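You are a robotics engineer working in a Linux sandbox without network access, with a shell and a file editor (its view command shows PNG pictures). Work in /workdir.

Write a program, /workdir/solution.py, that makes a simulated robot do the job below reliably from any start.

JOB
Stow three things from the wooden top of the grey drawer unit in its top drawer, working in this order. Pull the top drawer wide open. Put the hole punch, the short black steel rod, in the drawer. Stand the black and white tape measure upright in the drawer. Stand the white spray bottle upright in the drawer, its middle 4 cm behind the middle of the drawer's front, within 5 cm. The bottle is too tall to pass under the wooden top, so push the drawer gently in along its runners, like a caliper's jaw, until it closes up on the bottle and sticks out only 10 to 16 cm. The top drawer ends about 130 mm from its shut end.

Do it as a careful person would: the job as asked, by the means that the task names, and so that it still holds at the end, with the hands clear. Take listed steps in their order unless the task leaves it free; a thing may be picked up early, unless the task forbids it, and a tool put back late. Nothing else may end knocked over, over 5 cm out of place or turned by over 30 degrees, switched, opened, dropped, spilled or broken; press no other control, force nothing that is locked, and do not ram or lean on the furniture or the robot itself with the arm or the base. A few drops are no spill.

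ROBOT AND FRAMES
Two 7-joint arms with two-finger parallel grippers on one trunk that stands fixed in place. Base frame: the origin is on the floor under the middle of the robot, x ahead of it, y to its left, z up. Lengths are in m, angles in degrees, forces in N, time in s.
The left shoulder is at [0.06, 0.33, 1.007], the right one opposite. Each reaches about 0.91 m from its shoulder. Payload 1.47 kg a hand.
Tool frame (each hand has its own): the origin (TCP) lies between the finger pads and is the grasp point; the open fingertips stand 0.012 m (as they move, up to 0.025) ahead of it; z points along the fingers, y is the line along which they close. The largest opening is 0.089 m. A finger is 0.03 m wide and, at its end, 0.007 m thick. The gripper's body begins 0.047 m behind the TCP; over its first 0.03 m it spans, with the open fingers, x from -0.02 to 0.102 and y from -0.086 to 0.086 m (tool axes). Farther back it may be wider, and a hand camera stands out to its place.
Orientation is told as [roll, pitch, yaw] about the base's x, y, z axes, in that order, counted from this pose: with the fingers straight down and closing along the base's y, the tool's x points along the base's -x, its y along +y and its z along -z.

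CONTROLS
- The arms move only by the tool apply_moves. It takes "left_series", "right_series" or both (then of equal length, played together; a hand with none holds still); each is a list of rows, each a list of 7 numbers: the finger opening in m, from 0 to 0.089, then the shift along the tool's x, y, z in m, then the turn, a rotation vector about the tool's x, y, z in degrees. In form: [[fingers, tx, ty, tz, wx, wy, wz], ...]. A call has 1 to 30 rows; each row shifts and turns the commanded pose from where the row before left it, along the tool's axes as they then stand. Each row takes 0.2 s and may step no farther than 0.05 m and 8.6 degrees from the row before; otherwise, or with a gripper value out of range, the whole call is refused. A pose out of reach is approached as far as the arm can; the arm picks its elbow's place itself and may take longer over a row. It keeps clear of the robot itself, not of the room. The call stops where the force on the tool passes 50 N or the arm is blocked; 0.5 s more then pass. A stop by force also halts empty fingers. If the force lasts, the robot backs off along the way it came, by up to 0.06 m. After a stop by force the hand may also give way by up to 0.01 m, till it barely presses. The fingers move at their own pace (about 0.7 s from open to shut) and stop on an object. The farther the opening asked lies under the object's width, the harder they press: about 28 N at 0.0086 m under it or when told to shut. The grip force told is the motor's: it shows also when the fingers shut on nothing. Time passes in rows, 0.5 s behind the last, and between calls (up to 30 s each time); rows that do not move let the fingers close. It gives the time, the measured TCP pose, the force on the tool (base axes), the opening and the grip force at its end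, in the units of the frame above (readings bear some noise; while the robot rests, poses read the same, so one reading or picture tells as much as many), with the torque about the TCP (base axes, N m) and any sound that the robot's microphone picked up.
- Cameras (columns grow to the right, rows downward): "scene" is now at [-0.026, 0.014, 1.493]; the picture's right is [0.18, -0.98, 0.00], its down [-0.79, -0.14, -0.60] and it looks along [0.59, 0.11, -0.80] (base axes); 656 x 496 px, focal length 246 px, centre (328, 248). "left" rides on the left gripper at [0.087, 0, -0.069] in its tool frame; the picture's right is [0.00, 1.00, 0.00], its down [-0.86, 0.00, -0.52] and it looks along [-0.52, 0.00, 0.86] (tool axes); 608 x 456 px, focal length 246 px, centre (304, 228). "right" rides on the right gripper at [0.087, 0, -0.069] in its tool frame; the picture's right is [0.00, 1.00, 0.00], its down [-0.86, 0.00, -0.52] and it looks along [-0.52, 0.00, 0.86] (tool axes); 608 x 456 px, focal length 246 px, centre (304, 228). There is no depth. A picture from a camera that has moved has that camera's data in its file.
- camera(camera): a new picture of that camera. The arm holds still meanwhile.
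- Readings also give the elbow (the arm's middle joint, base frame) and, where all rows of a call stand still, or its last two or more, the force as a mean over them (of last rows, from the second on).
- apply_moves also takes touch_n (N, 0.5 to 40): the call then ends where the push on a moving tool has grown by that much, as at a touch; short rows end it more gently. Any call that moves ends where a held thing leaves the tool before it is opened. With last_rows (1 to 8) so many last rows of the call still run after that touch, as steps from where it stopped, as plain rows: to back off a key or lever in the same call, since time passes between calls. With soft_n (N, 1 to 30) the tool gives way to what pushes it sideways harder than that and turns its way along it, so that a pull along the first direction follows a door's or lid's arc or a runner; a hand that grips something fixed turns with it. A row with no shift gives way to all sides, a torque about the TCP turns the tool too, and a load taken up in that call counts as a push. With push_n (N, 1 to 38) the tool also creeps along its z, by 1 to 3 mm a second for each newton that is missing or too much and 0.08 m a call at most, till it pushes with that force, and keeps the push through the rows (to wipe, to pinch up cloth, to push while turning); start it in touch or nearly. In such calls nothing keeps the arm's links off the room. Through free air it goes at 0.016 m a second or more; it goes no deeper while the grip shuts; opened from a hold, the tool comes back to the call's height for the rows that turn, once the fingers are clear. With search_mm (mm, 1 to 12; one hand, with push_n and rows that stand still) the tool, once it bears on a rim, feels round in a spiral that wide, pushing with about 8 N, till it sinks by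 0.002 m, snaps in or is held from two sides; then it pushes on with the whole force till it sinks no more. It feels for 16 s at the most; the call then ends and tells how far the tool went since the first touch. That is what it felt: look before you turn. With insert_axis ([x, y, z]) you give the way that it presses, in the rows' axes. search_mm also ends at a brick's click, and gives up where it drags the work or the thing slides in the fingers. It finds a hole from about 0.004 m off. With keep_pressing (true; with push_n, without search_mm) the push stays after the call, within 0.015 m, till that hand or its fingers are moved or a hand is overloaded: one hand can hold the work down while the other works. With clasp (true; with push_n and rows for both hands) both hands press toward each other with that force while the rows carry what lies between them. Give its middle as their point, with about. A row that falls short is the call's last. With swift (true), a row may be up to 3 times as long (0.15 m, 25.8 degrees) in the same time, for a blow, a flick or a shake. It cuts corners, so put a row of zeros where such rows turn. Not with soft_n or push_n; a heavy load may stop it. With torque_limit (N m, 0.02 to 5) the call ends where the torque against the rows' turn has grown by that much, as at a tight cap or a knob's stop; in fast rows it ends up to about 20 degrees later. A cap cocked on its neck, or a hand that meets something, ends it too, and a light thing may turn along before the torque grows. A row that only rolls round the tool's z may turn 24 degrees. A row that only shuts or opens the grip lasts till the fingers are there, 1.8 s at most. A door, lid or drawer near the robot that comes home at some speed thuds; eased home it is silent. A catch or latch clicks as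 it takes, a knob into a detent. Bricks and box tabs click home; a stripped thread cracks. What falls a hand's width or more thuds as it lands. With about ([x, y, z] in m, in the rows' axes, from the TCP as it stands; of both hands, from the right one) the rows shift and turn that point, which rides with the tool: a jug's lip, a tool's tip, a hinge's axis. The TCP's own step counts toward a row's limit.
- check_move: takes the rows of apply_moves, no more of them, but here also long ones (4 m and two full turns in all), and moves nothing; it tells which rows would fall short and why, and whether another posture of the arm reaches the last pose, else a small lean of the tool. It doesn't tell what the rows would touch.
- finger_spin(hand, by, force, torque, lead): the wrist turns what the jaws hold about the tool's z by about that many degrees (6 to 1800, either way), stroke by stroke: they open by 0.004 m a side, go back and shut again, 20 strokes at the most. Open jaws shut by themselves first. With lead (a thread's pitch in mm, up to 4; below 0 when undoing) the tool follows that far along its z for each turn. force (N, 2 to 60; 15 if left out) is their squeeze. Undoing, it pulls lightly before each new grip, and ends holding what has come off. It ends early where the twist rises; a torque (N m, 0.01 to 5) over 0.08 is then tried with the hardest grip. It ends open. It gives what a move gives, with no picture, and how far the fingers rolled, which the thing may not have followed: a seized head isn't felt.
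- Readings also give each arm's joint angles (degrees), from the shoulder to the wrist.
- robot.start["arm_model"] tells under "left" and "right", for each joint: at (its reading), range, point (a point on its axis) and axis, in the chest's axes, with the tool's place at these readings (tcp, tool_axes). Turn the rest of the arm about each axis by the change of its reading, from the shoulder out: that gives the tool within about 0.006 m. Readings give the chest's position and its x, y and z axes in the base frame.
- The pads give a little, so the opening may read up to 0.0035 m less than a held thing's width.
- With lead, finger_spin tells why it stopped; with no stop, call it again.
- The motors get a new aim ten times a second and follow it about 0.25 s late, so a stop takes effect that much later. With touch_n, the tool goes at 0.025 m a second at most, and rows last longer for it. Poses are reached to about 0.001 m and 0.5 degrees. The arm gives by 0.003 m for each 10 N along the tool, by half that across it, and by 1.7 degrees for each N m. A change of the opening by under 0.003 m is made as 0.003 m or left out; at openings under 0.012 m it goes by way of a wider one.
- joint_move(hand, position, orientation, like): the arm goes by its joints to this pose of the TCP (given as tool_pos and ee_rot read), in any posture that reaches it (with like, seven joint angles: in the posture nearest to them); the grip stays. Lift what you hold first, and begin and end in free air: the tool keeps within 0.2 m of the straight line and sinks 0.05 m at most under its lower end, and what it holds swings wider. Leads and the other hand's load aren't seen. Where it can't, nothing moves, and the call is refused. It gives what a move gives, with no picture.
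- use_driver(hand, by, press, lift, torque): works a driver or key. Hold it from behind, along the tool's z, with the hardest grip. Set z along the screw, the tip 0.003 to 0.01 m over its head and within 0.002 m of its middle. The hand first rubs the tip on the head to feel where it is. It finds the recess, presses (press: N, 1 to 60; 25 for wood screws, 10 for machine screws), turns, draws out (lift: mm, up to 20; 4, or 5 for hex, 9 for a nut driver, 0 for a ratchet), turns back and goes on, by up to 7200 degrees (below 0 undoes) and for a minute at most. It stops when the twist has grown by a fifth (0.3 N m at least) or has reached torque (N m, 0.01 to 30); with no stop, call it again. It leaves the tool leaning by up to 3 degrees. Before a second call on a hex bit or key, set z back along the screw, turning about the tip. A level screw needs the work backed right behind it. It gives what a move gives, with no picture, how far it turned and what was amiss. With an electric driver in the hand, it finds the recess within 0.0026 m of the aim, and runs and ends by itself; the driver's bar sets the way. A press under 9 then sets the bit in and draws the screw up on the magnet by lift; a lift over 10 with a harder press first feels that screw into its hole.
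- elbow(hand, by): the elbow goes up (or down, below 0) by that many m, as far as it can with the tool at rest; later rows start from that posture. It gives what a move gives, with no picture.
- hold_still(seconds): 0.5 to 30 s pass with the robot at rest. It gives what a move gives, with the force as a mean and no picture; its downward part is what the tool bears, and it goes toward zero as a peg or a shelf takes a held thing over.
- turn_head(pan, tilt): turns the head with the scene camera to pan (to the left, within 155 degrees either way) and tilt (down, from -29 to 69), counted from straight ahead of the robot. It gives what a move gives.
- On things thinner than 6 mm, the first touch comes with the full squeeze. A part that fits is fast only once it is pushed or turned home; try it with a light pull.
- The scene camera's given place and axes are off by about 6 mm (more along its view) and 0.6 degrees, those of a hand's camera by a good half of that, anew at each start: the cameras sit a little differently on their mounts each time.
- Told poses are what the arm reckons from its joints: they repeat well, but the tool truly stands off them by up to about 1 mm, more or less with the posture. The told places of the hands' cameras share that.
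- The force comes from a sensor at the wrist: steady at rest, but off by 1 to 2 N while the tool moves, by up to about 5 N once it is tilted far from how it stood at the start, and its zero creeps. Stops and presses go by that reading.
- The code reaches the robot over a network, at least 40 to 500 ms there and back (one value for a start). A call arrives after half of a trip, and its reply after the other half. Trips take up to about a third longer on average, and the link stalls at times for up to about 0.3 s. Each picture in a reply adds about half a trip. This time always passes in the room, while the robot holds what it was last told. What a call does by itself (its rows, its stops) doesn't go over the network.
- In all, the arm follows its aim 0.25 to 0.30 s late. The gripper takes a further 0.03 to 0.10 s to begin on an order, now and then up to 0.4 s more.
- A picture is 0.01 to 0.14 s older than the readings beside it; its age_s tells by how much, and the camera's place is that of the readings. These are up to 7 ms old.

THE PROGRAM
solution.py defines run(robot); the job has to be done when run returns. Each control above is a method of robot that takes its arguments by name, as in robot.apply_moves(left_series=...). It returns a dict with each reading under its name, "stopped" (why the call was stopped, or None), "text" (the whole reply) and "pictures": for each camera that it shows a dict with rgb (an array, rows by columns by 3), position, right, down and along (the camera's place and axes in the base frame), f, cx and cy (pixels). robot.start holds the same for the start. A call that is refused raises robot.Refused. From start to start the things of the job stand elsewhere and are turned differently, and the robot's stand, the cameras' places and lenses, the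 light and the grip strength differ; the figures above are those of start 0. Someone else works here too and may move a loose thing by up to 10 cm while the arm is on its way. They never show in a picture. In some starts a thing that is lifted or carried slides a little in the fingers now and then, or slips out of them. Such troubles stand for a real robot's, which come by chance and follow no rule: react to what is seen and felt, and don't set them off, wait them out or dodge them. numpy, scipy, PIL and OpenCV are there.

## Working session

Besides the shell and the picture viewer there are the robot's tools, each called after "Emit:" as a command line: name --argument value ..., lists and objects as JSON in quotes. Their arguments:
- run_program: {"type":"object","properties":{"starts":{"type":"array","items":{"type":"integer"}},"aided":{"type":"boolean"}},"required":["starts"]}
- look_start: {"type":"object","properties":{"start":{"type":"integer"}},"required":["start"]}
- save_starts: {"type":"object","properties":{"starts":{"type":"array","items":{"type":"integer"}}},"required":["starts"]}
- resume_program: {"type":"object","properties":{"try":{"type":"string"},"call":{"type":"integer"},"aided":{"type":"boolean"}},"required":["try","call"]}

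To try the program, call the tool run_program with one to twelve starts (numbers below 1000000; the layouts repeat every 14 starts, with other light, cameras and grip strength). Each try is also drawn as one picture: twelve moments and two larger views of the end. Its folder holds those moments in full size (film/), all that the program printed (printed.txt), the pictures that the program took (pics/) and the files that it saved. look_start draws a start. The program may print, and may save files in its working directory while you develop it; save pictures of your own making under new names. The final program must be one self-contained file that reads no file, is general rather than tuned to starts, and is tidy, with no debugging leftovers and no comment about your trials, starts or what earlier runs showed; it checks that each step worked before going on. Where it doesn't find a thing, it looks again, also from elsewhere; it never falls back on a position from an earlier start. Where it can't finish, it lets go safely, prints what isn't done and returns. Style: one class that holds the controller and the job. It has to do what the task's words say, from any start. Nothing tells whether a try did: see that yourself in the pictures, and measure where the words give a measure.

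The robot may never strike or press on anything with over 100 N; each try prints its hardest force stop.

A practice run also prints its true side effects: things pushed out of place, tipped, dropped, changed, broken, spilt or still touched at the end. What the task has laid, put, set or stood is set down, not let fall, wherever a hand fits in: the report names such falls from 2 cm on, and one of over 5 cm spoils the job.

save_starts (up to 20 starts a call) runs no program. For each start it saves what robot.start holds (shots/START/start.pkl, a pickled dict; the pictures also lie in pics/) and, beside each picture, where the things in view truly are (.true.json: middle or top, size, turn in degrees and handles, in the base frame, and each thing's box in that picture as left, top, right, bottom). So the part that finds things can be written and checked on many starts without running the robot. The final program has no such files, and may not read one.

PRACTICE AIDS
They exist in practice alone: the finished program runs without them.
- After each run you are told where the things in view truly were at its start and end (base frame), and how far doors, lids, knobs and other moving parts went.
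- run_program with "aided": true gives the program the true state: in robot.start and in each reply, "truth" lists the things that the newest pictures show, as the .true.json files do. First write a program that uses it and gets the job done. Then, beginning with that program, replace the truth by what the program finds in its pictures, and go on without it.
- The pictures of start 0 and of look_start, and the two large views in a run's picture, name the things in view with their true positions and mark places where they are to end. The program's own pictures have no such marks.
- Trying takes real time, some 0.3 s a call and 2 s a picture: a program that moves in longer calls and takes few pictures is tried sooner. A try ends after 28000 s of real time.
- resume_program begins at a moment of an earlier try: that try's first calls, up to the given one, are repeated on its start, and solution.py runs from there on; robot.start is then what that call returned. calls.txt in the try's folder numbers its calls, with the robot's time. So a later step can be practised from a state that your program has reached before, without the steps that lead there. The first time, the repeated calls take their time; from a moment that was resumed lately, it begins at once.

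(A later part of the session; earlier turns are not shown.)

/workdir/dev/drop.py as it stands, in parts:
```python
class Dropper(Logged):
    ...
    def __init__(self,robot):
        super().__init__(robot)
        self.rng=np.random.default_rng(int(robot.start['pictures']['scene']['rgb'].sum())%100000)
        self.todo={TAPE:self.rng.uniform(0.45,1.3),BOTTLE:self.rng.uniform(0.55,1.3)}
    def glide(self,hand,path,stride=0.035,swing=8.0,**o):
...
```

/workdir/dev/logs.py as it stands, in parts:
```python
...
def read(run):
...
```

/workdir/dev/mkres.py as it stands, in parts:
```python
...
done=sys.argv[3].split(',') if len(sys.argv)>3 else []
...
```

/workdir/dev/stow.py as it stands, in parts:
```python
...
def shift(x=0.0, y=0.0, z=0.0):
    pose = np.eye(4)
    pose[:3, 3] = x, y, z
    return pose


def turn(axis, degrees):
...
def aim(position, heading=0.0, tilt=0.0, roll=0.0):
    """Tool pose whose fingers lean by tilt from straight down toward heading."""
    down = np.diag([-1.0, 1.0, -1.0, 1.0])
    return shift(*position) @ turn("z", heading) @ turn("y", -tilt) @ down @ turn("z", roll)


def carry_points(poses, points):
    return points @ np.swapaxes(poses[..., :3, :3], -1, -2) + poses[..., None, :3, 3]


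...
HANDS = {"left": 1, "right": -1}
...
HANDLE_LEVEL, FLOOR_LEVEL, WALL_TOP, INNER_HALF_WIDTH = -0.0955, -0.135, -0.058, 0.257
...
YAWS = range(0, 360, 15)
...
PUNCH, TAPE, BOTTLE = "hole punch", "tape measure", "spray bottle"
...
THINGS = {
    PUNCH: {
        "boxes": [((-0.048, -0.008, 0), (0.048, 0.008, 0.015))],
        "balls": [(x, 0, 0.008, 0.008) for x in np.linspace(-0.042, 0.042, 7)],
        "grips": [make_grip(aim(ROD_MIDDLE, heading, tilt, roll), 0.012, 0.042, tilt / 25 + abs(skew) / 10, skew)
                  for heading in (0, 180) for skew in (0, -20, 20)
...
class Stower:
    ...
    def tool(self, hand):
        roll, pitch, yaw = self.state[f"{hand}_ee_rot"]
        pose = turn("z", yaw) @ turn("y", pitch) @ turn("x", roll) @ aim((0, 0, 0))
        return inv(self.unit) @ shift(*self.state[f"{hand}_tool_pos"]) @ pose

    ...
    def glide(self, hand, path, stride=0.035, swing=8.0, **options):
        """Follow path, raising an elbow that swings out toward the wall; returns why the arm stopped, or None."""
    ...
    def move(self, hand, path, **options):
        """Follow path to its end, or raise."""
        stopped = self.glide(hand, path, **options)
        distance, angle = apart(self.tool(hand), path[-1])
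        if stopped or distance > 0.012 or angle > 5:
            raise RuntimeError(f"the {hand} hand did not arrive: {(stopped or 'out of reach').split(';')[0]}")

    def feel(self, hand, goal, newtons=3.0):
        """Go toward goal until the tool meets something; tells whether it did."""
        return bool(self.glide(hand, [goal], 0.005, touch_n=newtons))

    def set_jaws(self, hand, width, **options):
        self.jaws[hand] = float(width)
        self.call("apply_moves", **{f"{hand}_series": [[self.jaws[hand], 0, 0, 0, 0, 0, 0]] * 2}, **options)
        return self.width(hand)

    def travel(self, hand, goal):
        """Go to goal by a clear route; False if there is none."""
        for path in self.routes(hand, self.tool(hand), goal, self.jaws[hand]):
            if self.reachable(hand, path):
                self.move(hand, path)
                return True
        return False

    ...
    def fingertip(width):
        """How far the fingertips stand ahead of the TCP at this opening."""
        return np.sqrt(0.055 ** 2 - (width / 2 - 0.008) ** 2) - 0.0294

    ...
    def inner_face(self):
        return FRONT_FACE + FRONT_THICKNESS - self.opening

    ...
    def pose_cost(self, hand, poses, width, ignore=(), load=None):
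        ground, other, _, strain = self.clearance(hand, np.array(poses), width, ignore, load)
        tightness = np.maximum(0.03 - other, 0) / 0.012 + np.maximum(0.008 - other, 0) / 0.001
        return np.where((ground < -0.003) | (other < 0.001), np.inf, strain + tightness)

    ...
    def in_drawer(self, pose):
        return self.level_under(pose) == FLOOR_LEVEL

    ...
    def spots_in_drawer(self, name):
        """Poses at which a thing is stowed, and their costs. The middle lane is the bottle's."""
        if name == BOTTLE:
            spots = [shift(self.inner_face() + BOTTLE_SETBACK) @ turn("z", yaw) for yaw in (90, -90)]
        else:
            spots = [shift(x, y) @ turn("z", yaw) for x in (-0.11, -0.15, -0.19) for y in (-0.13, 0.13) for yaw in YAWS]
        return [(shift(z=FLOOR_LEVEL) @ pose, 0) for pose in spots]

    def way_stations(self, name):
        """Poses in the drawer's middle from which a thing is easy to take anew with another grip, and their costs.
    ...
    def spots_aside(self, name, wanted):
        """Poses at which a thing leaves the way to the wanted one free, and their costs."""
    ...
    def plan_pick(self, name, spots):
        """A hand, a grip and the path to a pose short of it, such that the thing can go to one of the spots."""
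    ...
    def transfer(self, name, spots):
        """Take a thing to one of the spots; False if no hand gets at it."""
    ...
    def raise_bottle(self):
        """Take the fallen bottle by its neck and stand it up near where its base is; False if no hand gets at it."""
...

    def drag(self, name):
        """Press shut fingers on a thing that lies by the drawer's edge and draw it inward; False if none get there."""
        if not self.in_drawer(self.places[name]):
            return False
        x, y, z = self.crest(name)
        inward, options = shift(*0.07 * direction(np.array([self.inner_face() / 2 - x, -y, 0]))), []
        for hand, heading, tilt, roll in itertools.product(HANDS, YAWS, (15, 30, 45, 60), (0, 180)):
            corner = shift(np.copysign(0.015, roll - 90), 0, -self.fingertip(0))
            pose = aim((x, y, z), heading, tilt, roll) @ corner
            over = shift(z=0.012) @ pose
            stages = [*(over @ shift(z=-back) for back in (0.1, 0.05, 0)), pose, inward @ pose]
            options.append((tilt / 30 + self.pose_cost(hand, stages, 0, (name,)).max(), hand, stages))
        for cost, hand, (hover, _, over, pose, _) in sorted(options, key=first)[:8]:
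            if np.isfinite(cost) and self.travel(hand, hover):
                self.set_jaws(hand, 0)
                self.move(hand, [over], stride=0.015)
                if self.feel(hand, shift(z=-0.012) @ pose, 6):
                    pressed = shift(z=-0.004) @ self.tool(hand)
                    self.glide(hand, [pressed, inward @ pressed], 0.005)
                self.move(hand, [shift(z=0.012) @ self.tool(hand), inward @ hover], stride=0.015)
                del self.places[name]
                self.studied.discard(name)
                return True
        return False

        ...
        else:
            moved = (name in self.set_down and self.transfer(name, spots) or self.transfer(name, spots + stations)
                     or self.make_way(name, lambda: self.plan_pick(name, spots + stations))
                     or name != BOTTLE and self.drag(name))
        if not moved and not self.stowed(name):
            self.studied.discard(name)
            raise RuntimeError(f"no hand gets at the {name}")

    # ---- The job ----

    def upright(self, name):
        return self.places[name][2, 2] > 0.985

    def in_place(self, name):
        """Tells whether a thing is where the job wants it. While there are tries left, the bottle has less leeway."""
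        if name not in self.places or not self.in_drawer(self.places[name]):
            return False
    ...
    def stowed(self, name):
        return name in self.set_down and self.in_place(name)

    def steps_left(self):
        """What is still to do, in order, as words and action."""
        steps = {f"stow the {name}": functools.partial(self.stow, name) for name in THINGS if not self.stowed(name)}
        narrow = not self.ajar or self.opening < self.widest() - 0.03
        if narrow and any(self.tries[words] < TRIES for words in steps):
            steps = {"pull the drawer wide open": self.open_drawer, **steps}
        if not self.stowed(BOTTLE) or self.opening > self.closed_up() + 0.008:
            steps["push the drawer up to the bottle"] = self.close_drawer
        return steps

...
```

View /workdir/runs/046_start417/film.png

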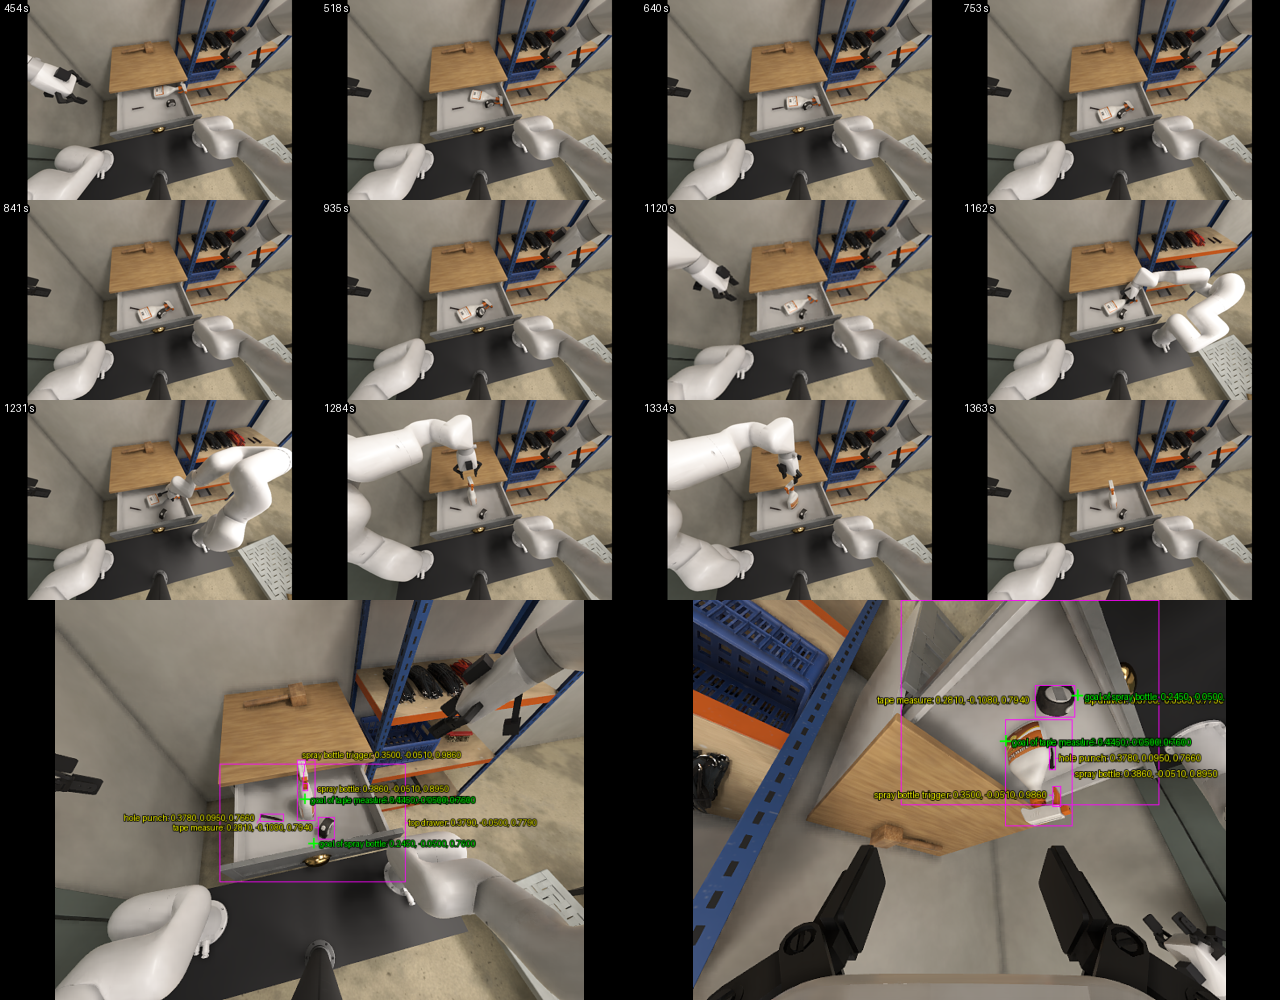

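```bash
cd /workdir/dev; export OMP_NUM_THREADS=1 OPENBLAS_NUM_THREADS=1; grep -v -E "CHECK" ../runs/046_start417/log.txt | grep -v -E "^ +[0-9.]+ [lr] n(12|9|10|11) " | cut -c1-250 | tail -75
```

```text
RAISE ('right', [0.0, -0.87, -0.5], array([0.  , 0.06, 0.  , 0.  ])) lean 90.0
  1153.8 r n6  [-0.0746, -0.1562, -0.0136] F [0.3, -0.8, 0.2] M [0.05, 0.01, 0.03] w 0.0477 q [93, -69, -82, 138, -43, 64, -64] st 0.0 
INSPECT 69 spray lean 90 tilt91 centre e[4, -4, 0] sc 88.8 ag 0.73 mv 3 before [4, -1, 0]
  1156.2 r n3  [-0.0831, -0.1359, -0.0569] F [0.3, -1.0, 0.3] M [0.06, -0.02, 0.02] w 0.0477 q [97, -68, -89, 142, -48, 56, -62] st 0.0 
INSPECT 72 spray lean 90 tilt91 centre e[4, -4, 0] sc 62.5 ag 0.65 mv 0 before [4, -4, 0]
  1158.5 r n2  [-0.082, -0.1361, -0.0569] F [-0.2, -0.6, 0.3] M [0.03, -0.07, 0.0] w 0.0477 q [97, -68, -89, 141, -48, 56, -62] st 0.0 
INSPECT 75 spray lean 88 tilt91 centre e[4, -13, 5] sc 11.8 ag 0.26 mv 9 before [4, -4, 0]
  1164.6 r n2  [-0.0902, -0.1105, -0.0992] F [-0.7, -1.3, 0.3] M [0.03, -0.04, 0.09] w 0.0368 q [103, -68, -97, 143, -55, 49, -58] st 0.0 
MOVED 1164.6 spray bottle (0.374, -0.108, 0.788, 19.0, 91) -> (0.378, -0.106, 0.788, 21.0, 91)
  1171.3 r n30  [-0.1254, -0.0001, 0.0603] F [1.0, -1.3, -0.9] M [-0.1, 0.03, -0.03] w 0.0323 q [175, -40, -96, 105, -55, 115, -17] st 0.0 
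  1172.2 r n7  [-0.1254, 0.0004, 0.0604] F [0.6, -1.2, -2.9] M [-0.14, -0.09, 0.02] w 0.0323 q [175, -46, -93, 104, -58, 119, -15] st 0.0 
Trouble: the right hand did not arrive: out of reach.
  1173.6 r n3  [-0.1252, 0.0004, 0.0802] F [0.7, -0.4, -7.5] M [-0.17, -0.01, -0.03] w 0.0323 q [175, -44, -91, 103, -57, 121, -17] st 0.0 
  1176.8 r n2  [-0.1252, 0.0004, 0.0606] F [0.4, -0.2, 0.3] M [0.01, 0.02, 0.0] w 0.0499 q [175, -45, -93, 104, -58, 119, -15] st 0.0 
MOVED 1176.8 spray bottle (0.358, -0.037, 0.894, 17.0, 22) -> (0.427, -0.142, 0.787, 9.0, 93)
  1177.8 r n27 {'touch_n': 3} [-0.1249, 0.0013, 0.0615] F [0.5, -0.2, 0.5] M [0.04, 0.04, -0.02] w 0.0499 q [175, -45, -93, 104, -58, 119, -15] st 0.0 
  1189.4 r n6  [-0.1931, -0.3305, 0.3032] F [0.7, -0.2, 0.3] M [0.0, 0.09, 0.07] w 0.088 q [24, -61, -24, 124, -4, 91, 141] st 0.0 
  JM right 1190.8 [-2.4, -52.2, -16.5, 123.6, 10.9, 92.3, 122.7] None
  1200.9 l n6  [-0.1545, -0.0253, 0.0033] F [-0.1, 0.6, 0.2] M [-0.08, -0.06, 0.05] w 0.088 q [33, 14, 10, 113, 29, 64, 58] st 0.0 
  1208.0 l n6  [-0.1934, 0.4291, 0.3061] F [-0.5, 0.0, -0.1] M [0.02, -0.06, 0.08] w 0.088 q [-8, -51, -13, 123, 13, 93, 119] st 0.0 
STUDY 79 tape @[-0.211, -0.056, -0.135] e[-2, 2, 0] -3° tilt1 up1.0 y0.0 True far: tape @[-0.207, -0.056, -0.135] e[2, 2, 0] 1° tilt1 up1.0 cpu 1.8
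SURVEY 79 open 0.3465/0.346 hole @[-0.107, 0.155, -0.135] e[5, 10, 0] 1° tilt88 up1.0 | tape @[-0.211, -0.056, -0.135] e[-2, 2, 0] -3° tilt1 up1.0 | spray lean 90 tilt91 centre e[1, -1, 0] ['spra 99', 'tape 73', 'hole 28'] cpu 5.1
RAISE ('right', [0.34, -0.94, -0.0], array([0.  , 0.06, 0.  , 0.  ])) lean 90.0
  1222.3 r n6  [-0.0894, -0.1462, -0.0061] F [0.5, -0.6, 0.3] M [0.05, 0.04, 0.06] w 0.048 q [50, -28, -30, 160, -38, 29, -47] st 1.4 
INSPECT 82 spray lean 90 tilt91 centre e[5, -5, 0] sc 46.7 ag 0.74 mv 12 before [1, -1, 0]
  1224.9 r n3  [-0.068, -0.1467, -0.0523] F [0.7, -0.5, 0.5] M [0.03, 0.09, 0.06] w 0.048 q [48, -13, -32, 158, -39, 16, -42] st 1.3 
INSPECT 85 spray lean 90 tilt91 centre e[3, -5, 0] sc 47.4 ag 0.86 mv 6 before [5, -5, 0]
  1227.2 r n2  [-0.07, -0.1473, -0.0522] F [1.0, -0.7, 0.1] M [0.06, 0.11, 0.07] w 0.048 q [48, -13, -32, 159, -39, 16, -44] st 1.3 
INSPECT 88 spray lean 90 tilt91 centre e[5, -5, 0] sc 8.4 ag 0.54 mv 6 before [3, -5, 0]
  1232.9 r n2  [-0.0527, -0.1458, -0.1001] F [0.1, -0.8, 0.6] M [-0.02, 0.08, 0.11] w 0.0312 q [47, 1, -33, 156, -40, 2, -43] st 1.1 
  1239.7 r n30  [-0.0647, -0.0242, 0.0638] F [0.9, -0.2, -7.6] M [-0.07, 0.05, -0.06] w 0.0307 q [74, 27, -13, 104, -50, 102, -36] st 0.0 
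  1241.6 r n6  [-0.068, 0.0145, 0.0742] F [0.5, -0.2, -7.7] M [0.12, 0.02, 0.0] w 0.0307 q [76, 41, -13, 91, -54, 114, -43] st 0.0 
LOAD 91 spray@[-0.06, -0.004, -0.11] e[2, -6, 8] 0° tilt6 up1.0 seen tilt 3.9 sc 61.3 ag 0.71 mv 13 nominal [-4, 5, 7] 0° tilt6 up1.0
  1244.0 r n2  [-0.0679, 0.0144, 0.0739] F [0.7, -0.3, -7.5] M [0.1, 0.02, -0.05] w 0.0307 q [76, 39, -12, 91, -53, 112, -43] st 0.0 
  1245.8 r n8 {'touch_n': 2.5} [-0.0673, 0.014, 0.0582] F [0.9, -0.3, -5.1] M [0.1, -0.08, -0.04] w 0.0307 q [75, 40, -12, 91, -52, 112, -42] st 0.0 stopped in row 5 (right hand): TOUCH
  1247.1 r n2  [-0.0682, 0.0144, 0.0585] F [0.6, -0.5, 0.3] M [0.01, -0.01, -0.01] w 0.048 q [75, 40, -12, 91, -52, 112, -42] st 0.0 
MOVED 1247.1 spray bottle (0.423, -0.045, 0.896, 5.0, 3) -> (0.421, -0.05, 0.895, 7.0, 0)
  1253.1 r n26 {'touch_n': 3} [-0.107, 0.0956, 0.0991] F [0.6, -0.3, 0.2] M [-0.01, -0.01, -0.03] w 0.0483 q [80, 50, -11, 69, -52, 124, -50] st 0.1 
  1264.8 r n6  [-0.1876, -0.3308, 0.3044] F [0.9, -0.5, 0.3] M [0.02, 0.11, 0.11] w 0.0883 q [53, 62, -157, 113, 52, 145, 54] st 0.0 
  JM right 1269.4 [-2.9, -52.0, -16.4, 123.6, 11.3, 92.4, 122.2] None
SURVEY 94 open 0.3465/0.346 hole @[-0.107, 0.155, -0.135] e[5, 10, 0] 1° tilt88 up1.0 | tape @[-0.211, -0.056, -0.135] e[-2, 2, 0] -3° tilt1 up1.0 | spray@[-0.065, 0.002, -0.135] e[0, 1, 0] -2° tilt0 up1.0 ['spra 225', 'tape 73', 'hole 28'] cpu 3.6
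PLAN spray bottle left z [0.0, -0.0, -1.0] x [1.0, 0.09, 0.0] [0.0, 0.0, 0.255] 0.027 skew 0 cpu 1.4
  1280.4 l n6  [-0.0663, 0.0026, 0.2205] F [-0.4, 0.7, 0.0] M [-0.08, -0.06, 0.03] w 0.072 q [31, 10, 17, 80, -3, 89, 53] st 0.0 
INSPECT 97 spray@[-0.065, 0.002, -0.135] e[0, 1, 0] -2° tilt0 up1.0 sc 195.7 ag 0.74 mv 0 before [0, 1, 0] -2° tilt0 up1.0
  1283.6 l n3  [-0.0671, 0.0029, 0.1688] F [-0.2, 0.6, -0.2] M [-0.08, -0.02, 0.04] w 0.072 q [30, 9, 17, 90, -2, 80, 53] st 0.0 
INSPECT 100 spray@[-0.065, 0.002, -0.135] e[0, 1, 0] -2° tilt0 up1.0 sc 176.0 ag 0.70 mv 0 before [0, 1, 0] -2° tilt0 up1.0
  1285.9 l n2  [-0.0662, 0.0024, 0.171] F [-0.1, 0.4, 0.3] M [-0.05, -0.01, 0.03] w 0.072 q [30, 9, 17, 90, -2, 80, 53] st 0.0 
INSPECT 103 spray@[-0.063, 0.002, -0.135] e[2, 1, 0] -2° tilt0 up1.0 sc 107.8 ag 0.53 mv 2 before [0, 1, 0] -2° tilt0 up1.0
  1291.7 l n2  [-0.0664, 0.0034, 0.1201] F [-0.6, -0.1, 0.1] M [-0.01, -0.03, 0.03] w 0.024 q [30, 8, 17, 98, -2, 72, 53] st 0.0 
  1293.2 l n4  [-0.0669, 0.0038, 0.1441] F [-0.2, 0.4, -8.2] M [-0.03, -0.02, 0.03] w 0.024 q [30, 8, 17, 95, -2, 76, 53] st 0.0 
LOAD 106 spray@[-0.062, 0.003, -0.105] e[4, 1, 5] -0° tilt1 up1.0 seen tilt 1.1 sc 112.4 ag 0.66 mv 7 nominal [0, 0, -1] -0° tilt1 up1.0
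  1298.4 l n15  [-0.0994, -0.0002, 0.1457] F [-0.2, 0.5, -7.9] M [-0.07, -0.03, 0.02] w 0.024 q [29, 5, 21, 99, -1, 76, 5] st 0.0 
  1302.0 l n2  [-0.0993, -0.0003, 0.1202] F [-0.4, 0.4, -0.3] M [-0.04, -0.04, 0.03] w 0.0416 q [28, 5, 21, 103, -1, 71, 5] st 0.0 
  1306.9 l n21 {'touch_n': 3} [-0.1001, -0.0002, 0.2197] F [-0.5, 0.4, -0.2] M [-0.04, -0.07, 0.02] w 0.0416 q [29, 6, 21, 85, -2, 88, 5] st 0.0 
  1314.8 l n3  [-0.1908, 0.43, 0.3058] F [-0.6, 0.5, -0.1] M [-0.04, -0.08, 0.06] w 0.088 q [-19, -49, -9, 122, 19, 96, 112] st 0.0 
  JM left 1316.0 [-2.3, -52.1, -16.5, 123.5, 10.8, 92.5, 122.8] None
SURVEY 109 open 0.3465/0.346 hole @[-0.107, 0.155, -0.135] e[5, 10, 0] 1° tilt88 up1.0 | tape @[-0.211, -0.056, -0.135] e[-2, 2, 0] -3° tilt1 up1.0 | spray@[-0.099, -0.001, -0.135] e[1, 1, 0] -0° tilt0 up1.0 ['spra 286', 'tape 71', 'hole 22'] cpu 3.3
PLAN spray bottle None cpu 0.5
PLAN spray bottle left z [-0.0, -0.0, -1.0] x [0.7, -0.71, 0.0] [0.0, 0.0, 0.255] 0.027 skew 0 cpu 1.4
  1330.6 l n3  [-0.1004, -0.0003, 0.2208] F [-0.2, 0.4, -0.3] M [-0.04, -0.03, 0.02] w 0.072 q [45, 5, 4, 85, 0, 88, 4] st 0.0 
INSPECT 112 spray@[-0.098, -0.0, -0.135] e[2, 2, 0] -0° tilt0 up1.0 sc 223.3 ag 0.83 mv 1 before [1, 1, 0] -0° tilt0 up1.0
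  1333.1 l n3  [-0.0977, 0.0009, 0.1708] F [-0.4, 0.7, -0.2] M [-0.1, -0.06, 0.03] w 0.072 q [44, 4, 4, 95, 0, 79, 3] st 0.0 
INSPECT 115 spray@[-0.098, 0.001, -0.135] e[2, 3, 0] -0° tilt0 up1.0 sc 204.1 ag 0.82 mv 1 before [2, 2, 0] -0° tilt0 up1.0
  1335.4 l n2  [-0.0976, 0.0017, 0.1702] F [-0.4, 0.6, -0.2] M [-0.07, -0.05, 0.03] w 0.072 q [44, 4, 4, 95, 0, 80, 3] st 0.0 
INSPECT 118 spray@[-0.096, 0.001, -0.135] e[4, 3, 0] -0° tilt0 up1.0 sc 110.0 ag 0.69 mv 2 before [2, 3, 0] -0° tilt0 up1.0
  1341.7 l n2  [-0.0989, 0.0, 0.1193] F [-0.8, 0.4, -0.1] M [-0.09, -0.1, 0.04] w 0.024 q [44, 4, 4, 103, 0, 71, 4] st 0.0 
  1343.3 l n4  [-0.0987, 0.0002, 0.1439] F [-0.5, 0.7, -8.3] M [-0.07, -0.07, 0.03] w 0.024 q [44, 4, 4, 99, 0, 75, 4] st 0.0 
LOAD 121 spray@[-0.102, 0.001, -0.107] e[-2, 3, 3] 0° tilt0 up1.0 seen tilt 1.3 sc 108.1 ag 0.73 mv 6 nominal [0, 0, -1] 0° tilt0 up1.0
  1348.5 l n15  [-0.1007, 0.0003, 0.145] F [-0.4, 0.6, -8.1] M [-0.06, -0.06, 0.02] w 0.024 q [45, 4, 4, 99, 0, 75, 49] st 0.0 
  1350.6 l n8 {'touch_n': 2.5} [-0.0998, 0.0001, 0.1191] F [-0.5, 0.6, -5.4] M [-0.1, -0.1, 0.03] w 0.024 q [44, 4, 4, 103, 0, 71, 48] st 0.0 stopped in row 7 (left hand): TOUCH
  1352.0 l n2  [-0.0999, 0.0003, 0.1195] F [-0.4, 0.4, -0.2] M [-0.06, -0.05, 0.04] w 0.0416 q [44, 5, 4, 102, 0, 72, 49] st 0.0 
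  1356.9 l n21 {'touch_n': 3} [-0.1001, 0.0001, 0.2191] F [-0.4, 0.8, -0.3] M [-0.1, -0.06, 0.03] w 0.0416 q [44, 6, 5, 85, 0, 88, 49] st 0.0 
  1362.3 l n6  [-0.1897, 0.4301, 0.3031] F [-0.3, 0.4, -0.1] M [-0.03, -0.04, 0.06] w 0.088 q [1, -53, -18, 123, 8, 91, 124] st 0.0 
SURVEY 124 open 0.3465/0.346 hole @[-0.107, 0.155, -0.135] e[5, 10, 0] 1° tilt88 up1.0 | tape @[-0.211, -0.056, -0.135] e[-2, 2, 0] -3° tilt1 up1.0 | spray@[-0.1, -0.0, -0.135] e[0, 1, 0] -0° tilt0 up1.0 ['spra 214', 'tape 74', 'hole 24'] cpu 3.8
Not done: stow the spray bottle; push the drawer up to the bottle.
```

```bash
cd /workdir/dev; export OMP_NUM_THREADS=1 OPENBLAS_NUM_THREADS=1; python - <<'E'
s=open('stow.py').read()
a=s.index('    def drag(self, name):'); b=s.index('    # ---- The job ----')
s=s[:a]+'''    def toward_room(self, name):
        """The shift that takes a thing in the drawer most clear of the drawer's edges and of the other things."""
        def crowding(step):
            points = carry_points(step @ self.places[name], np.array(THINGS[name]["balls"])[:, :3])
            x, y, _ = points.T
            gaps = [-x, x - self.inner_face(), INNER_HALF_WIDTH - np.abs(y)]
            gaps += [norm(points[:, None] - other, axis=-1).min(axis=-1) - 0.04 for other in others]
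            return np.exp(-np.array(gaps) / 0.04).sum()

        others = [carry_points(pose, np.array(THINGS[other]["balls"])[:, :3])
                  for other, pose in self.places.items() if other not in (name, PUNCH)]
        return min((shift(*0.07 * turn("z", yaw)[:3, 0]) for yaw in YAWS), key=crowding)

    def drag(self, name):
        """Press shut fingers on a thing that is hemmed in in the drawer and draw it clear; False if none get there."""
        if not self.in_drawer(self.places[name]) or name == BOTTLE and self.upright(name):
            return False
        crest, step, options = self.crest(name), self.toward_room(name), []
        for hand, heading, tilt, roll in itertools.product(HANDS, YAWS, (15, 30, 45, 60), (0, 180)):
            corner = shift(np.copysign(0.015, roll - 90), 0, -self.fingertip(0))
            pose = aim(crest, heading, tilt, roll) @ corner
            over = shift(z=0.012) @ pose
            stages = [*(over @ shift(z=-back) for back in (0.1, 0.05, 0)), pose, step @ pose]
            options.append((tilt / 30 + self.pose_cost(hand, stages, 0, (name,)).max(), hand, stages))
        for cost, hand, (hover, _, over, pose, _) in sorted(options, key=first)[:8]:
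            if np.isfinite(cost) and self.travel(hand, hover):
                self.set_jaws(hand, 0)
                self.move(hand, [over], stride=0.015)
                if self.feel(hand, shift(z=-0.012) @ pose, 6):
                    pressed = shift(z=-0.004) @ self.tool(hand)
                    self.glide(hand, [pressed, step @ pressed], 0.005)
                self.move(hand, [shift(z=0.012) @ self.tool(hand), step @ hover], stride=0.015)
                del self.places[name]
                self.studied.discard(name)
                return True
        return False

    def make_way(self, name, plan):
        """Move aside a thing without which there would be a plan for the named one; False if there is none."""
        for other in [other for other in self.places if other != name]:
            pose = self.places.pop(other)
            in_the_way = plan() is not None
            self.places[other] = pose
            if in_the_way and self.transfer(other, self.spots_aside(other, name)):
                return True
        return False

    def stand_up(self):
        """Raise the fallen bottle, or make room for that."""
        if not (self.raise_bottle() or self.make_way(BOTTLE, self.plan_raising) or self.drag(BOTTLE)):
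            raise RuntimeError(f"no hand gets at the fallen {BOTTLE}")

    def bring(self, name, spots):
        """Take a thing to one of the spots, or move aside what keeps it from there; False if neither can be done."""
        return self.transfer(name, spots) or self.make_way(name, lambda: self.plan_pick(name, spots))

    def stow(self, name):
        """Bring a thing to its place in the drawer, or a step nearer to that."""
        if name not in self.places:
            raise RuntimeError(f"the {name} is nowhere to be seen")
        spots = self.spots_in_drawer(name)
        if self.in_place(name):
            self.transfer(name, spots)
            self.set_down.add(name)
        elif not (name in self.set_down and self.bring(name, spots)
                  or self.bring(name, spots + self.way_stations(name)) or self.drag(name)):
            self.studied.discard(name)
            raise RuntimeError(f"no hand gets at the {name}")

'''+s[b:]
s=s.replace('''        steps = {f"stow the {name}": functools.partial(self.stow, name) for name in THINGS if not self.stowed(name)}
''','''        steps = {f"stow the {name}": functools.partial(self.stow, name) for name in THINGS if not self.stowed(name)}
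        if BOTTLE in self.places and not self.upright(BOTTLE):
            steps = {f"raise the fallen {BOTTLE}": self.stand_up, **steps}
''')
open('stow.py','w').write(s)
E
awk 'length>120' stow.py; python mkres.py 043_start53 38 PUNCH,TAPE
```

```text
(no output)
```

Emit:
resume_program --try "044_start417" --call 253 --aided true

```text
start 417: the program ran to its end; ended at 824 s after 179 calls; force stops 0; side effects: none; picture: runs/047_start417/film.png
truly, at the start (base frame, m): top drawer middle [0.725, -0.05, 0.779], slid to 0.0 (shut 0.0, open 0.475); hole punch middle [0.598, -0.053, 0.901], turned 180.0 degrees; tape measure middle [0.803, 0.131, 0.928], turned 70.0 degrees; spray bottle middle [0.601, 0.061, 1.03], turned 12.0 degrees; spray bottle trigger middle [0.565, 0.053, 1.12], turned to -0.0 degrees (shut 0.0, open 20.0)
truly, at the end (base frame, m): top drawer middle [0.601, -0.05, 0.779], slid to 0.1242 (shut 0.0, open 0.475); tape measure middle [0.578, -0.176, 0.794], turned 100.0 degrees; spray bottle middle [0.463, -0.046, 0.895], turned -90.0 degrees
truly, parts that move: top drawer slides from 0 (shut) to 475 (open) mm: 0 at the start, 0 to 345.5 on the way, 124.2 at the end; spray bottle trigger turns from 0 (shut) to 20 (open) degrees: -0 at the start, -0 to -0 on the way, -0 at the end; second drawer slides from 0 (shut) to 475 (open) mm: 0 at the start, 0 to 0 on the way, 0 at the end; third drawer slides from 0 (shut) to 475 (open) mm: 0 at the start, 0 to 0 on the way, 0 at the end
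The job is done.
```

```bash
cd /workdir/dev; grep -E "MOVED|RAISE|PLAN|SURVEY|Trouble|STUDY" ../runs/047_start417/log.txt | cut -c1-260
```

```text
STUDY 3 tape @[-0.131, -0.142, -0.135] e[3, -1, 0] 2° tilt1 up1.0 y0.0 True far: tape @[-0.13, -0.139, -0.135] e[4, 2, 0] 8° tilt1 up1.0 cpu 2.0
SURVEY 3 open 0.3465/0.3455 hole @[-0.106, 0.128, -0.135] e[3, 4, 0] 4° tilt88 up1.0 | tape @[-0.131, -0.142, -0.135] e[3, -1, 0] 2° tilt1 up1.0 | spray lean 75 tilt75 centre e[4, -2, 0] ['spra 129', 'tape 42', 'hole 25'] cpu 4.7
RAISE None lean 75.0
RAISE None lean 75.0
RAISE None lean 75.0
MOVED 509.8 spray bottle (0.462, -0.207, 0.822, -11.0, 75) -> (0.434, -0.166, 0.788, -16.0, 91)
SURVEY 6 open 0.3465/0.3455 hole @[-0.106, 0.128, -0.135] e[3, 4, 0] 4° tilt88 up1.0 | tape @[-0.131, -0.142, -0.135] e[3, -1, 0] 4° tilt1 up1.0 | spray lean 90 tilt91 centre e[0, -1, 0] ['spra 96', 'tape 36', 'hole 27'] cpu 3.0
RAISE None lean 90.0
RAISE ('right', [0.34, -0.94, -0.0], array([0.  , 0.12, 0.04, 0.  ])) lean 90.0
PLAN tape measure None cpu 0.2
RAISE None lean 90.0
MOVED 552.1 spray bottle (0.434, -0.166, 0.788, -16.0, 91) -> (0.43, -0.161, 0.788, -13.0, 91)
SURVEY 9 open 0.3465/0.3455 hole @[-0.106, 0.128, -0.135] e[3, 4, 0] 4° tilt88 up1.0 | tape @[-0.131, -0.142, -0.135] e[4, -1, 0] 4° tilt1 up1.0 | spray lean 90 tilt91 centre e[-2, -1, 0] ['spra 91', 'tape 36', 'hole 27'] cpu 3.0
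RAISE None lean 90.0
RAISE ('right', [0.34, -0.94, -0.0], array([0.  , 0.12, 0.04, 0.  ])) lean 90.0
PLAN tape measure None cpu 0.2
RAISE None lean 90.0
MOVED 601.3 tape measure (0.355, -0.191, 0.794, 88.0, 1) -> (0.357, -0.184, 0.794, 94.0, 1)
MOVED 601.3 spray bottle (0.43, -0.161, 0.788, -13.0, 91) -> (0.445, -0.116, 0.788, -11.0, 91)
MOVED 602.8 tape measure (0.357, -0.184, 0.794, 94.0, 1) -> (0.357, -0.176, 0.794, 100.0, 0)
MOVED 602.8 spray bottle (0.445, -0.116, 0.788, -11.0, 91) -> (0.453, -0.102, 0.788, -9.0, 91)
SURVEY 12 open 0.3465/0.3455 hole @[-0.106, 0.128, -0.135] e[3, 4, 0] 4° tilt88 up1.0 | tape @[-0.131, -0.142, -0.135] e[2, -16, 0] -8° tilt0 up1.0 BAD | spray lean 90 tilt91 centre e[2, -2, 0] ['spra 88', 'tape 29', 'hole 25'] cpu 3.0
RAISE None lean 90.0
RAISE None lean 90.0
RAISE None lean 90.0
MOVED 650.1 spray bottle (0.453, -0.102, 0.788, -9.0, 91) -> (0.432, -0.059, 0.788, 0.0, 91)
MOVED 651.4 hole punch (0.381, 0.074, 0.766, 178.0, 88) -> (0.375, 0.075, 0.766, 171.0, 88)
MOVED 651.4 spray bottle (0.432, -0.059, 0.788, 0.0, 91) -> (0.426, -0.047, 0.788, 2.0, 91)
SURVEY 15 open 0.3465/0.3455 hole @[-0.106, 0.128, -0.135] e[9, 3, 0] 10° tilt88 up1.0 | tape @[-0.131, -0.142, -0.135] e[2, -16, 0] -8° tilt1 up1.0 BAD | spray lean 90 tilt91 centre e[2, -5, 0] ['spra 75', 'tape 21', 'hole 25'] cpu 3.3
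RAISE ('right', [0.34, -0.94, -0.0], array([0.  , 0.18, 0.  , 0.  ])) lean 90.0
MOVED 694.5 spray bottle (0.426, -0.046, 0.788, 2.0, 91) -> (0.43, -0.046, 0.788, 3.0, 91)
SURVEY 30 open 0.3465/0.3455 hole @[-0.106, 0.128, -0.135] e[8, 3, 0] 8° tilt88 up1.0 | tape @[-0.131, -0.142, -0.135] e[2, -16, 0] -8° tilt1 up1.0 BAD | spray@[-0.055, -0.022, -0.135] e[0, 0, 0] -4° tilt0 up1.0 ['spra 216', 'tape 42', 'hole 27'] cpu 4.3
PLAN spray bottle left z [0.0, -0.0, -1.0] x [1.0, -0.07, 0.0] [0.0, 0.0, 0.255] 0.027 skew 0 cpu 1.5
SURVEY 45 open 0.3465/0.3455 hole @[-0.106, 0.128, -0.135] e[8, 3, 0] 8° tilt88 up1.0 | tape @[-0.131, -0.142, -0.135] e[2, -16, 0] -8° tilt1 up1.0 BAD | spray@[-0.246, -0.001, -0.135] e[-1, -1, 0] 0° tilt0 up1.0 ['spra 115', 'tape 43', 'hole 26'] cpu 3.4
SURVEY 48 open 0.1246/0.1242 hole @[0.116, 0.128, -0.135] e[9, 3, 0] 8° tilt88 up1.0 | tape @[0.091, -0.142, -0.135] e[3, -16, 0] -8° tilt1 up1.0 BAD | spray@[-0.024, -0.001, -0.135] e[2, -1, 0] 0° tilt0 up1.0 ['spra 270'] cpu 2.1
```

```bash
cd /workdir/dev; cp stow.py stow_v11.py; sed -e 's/self.todo={TAPE:self.rng.uniform(0.45,1.3),BOTTLE:self.rng.uniform(0.55,1.3)}/self.todo={BOTTLE:self.rng.uniform(0.7,1.1)}/' drop.py > dropb.py; grep todo= dropb.py; cat stow.py aid.py dropb.py > ../solution.py
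```

```text
        self.todo={BOTTLE:self.rng.uniform(0.7,1.1)}
```

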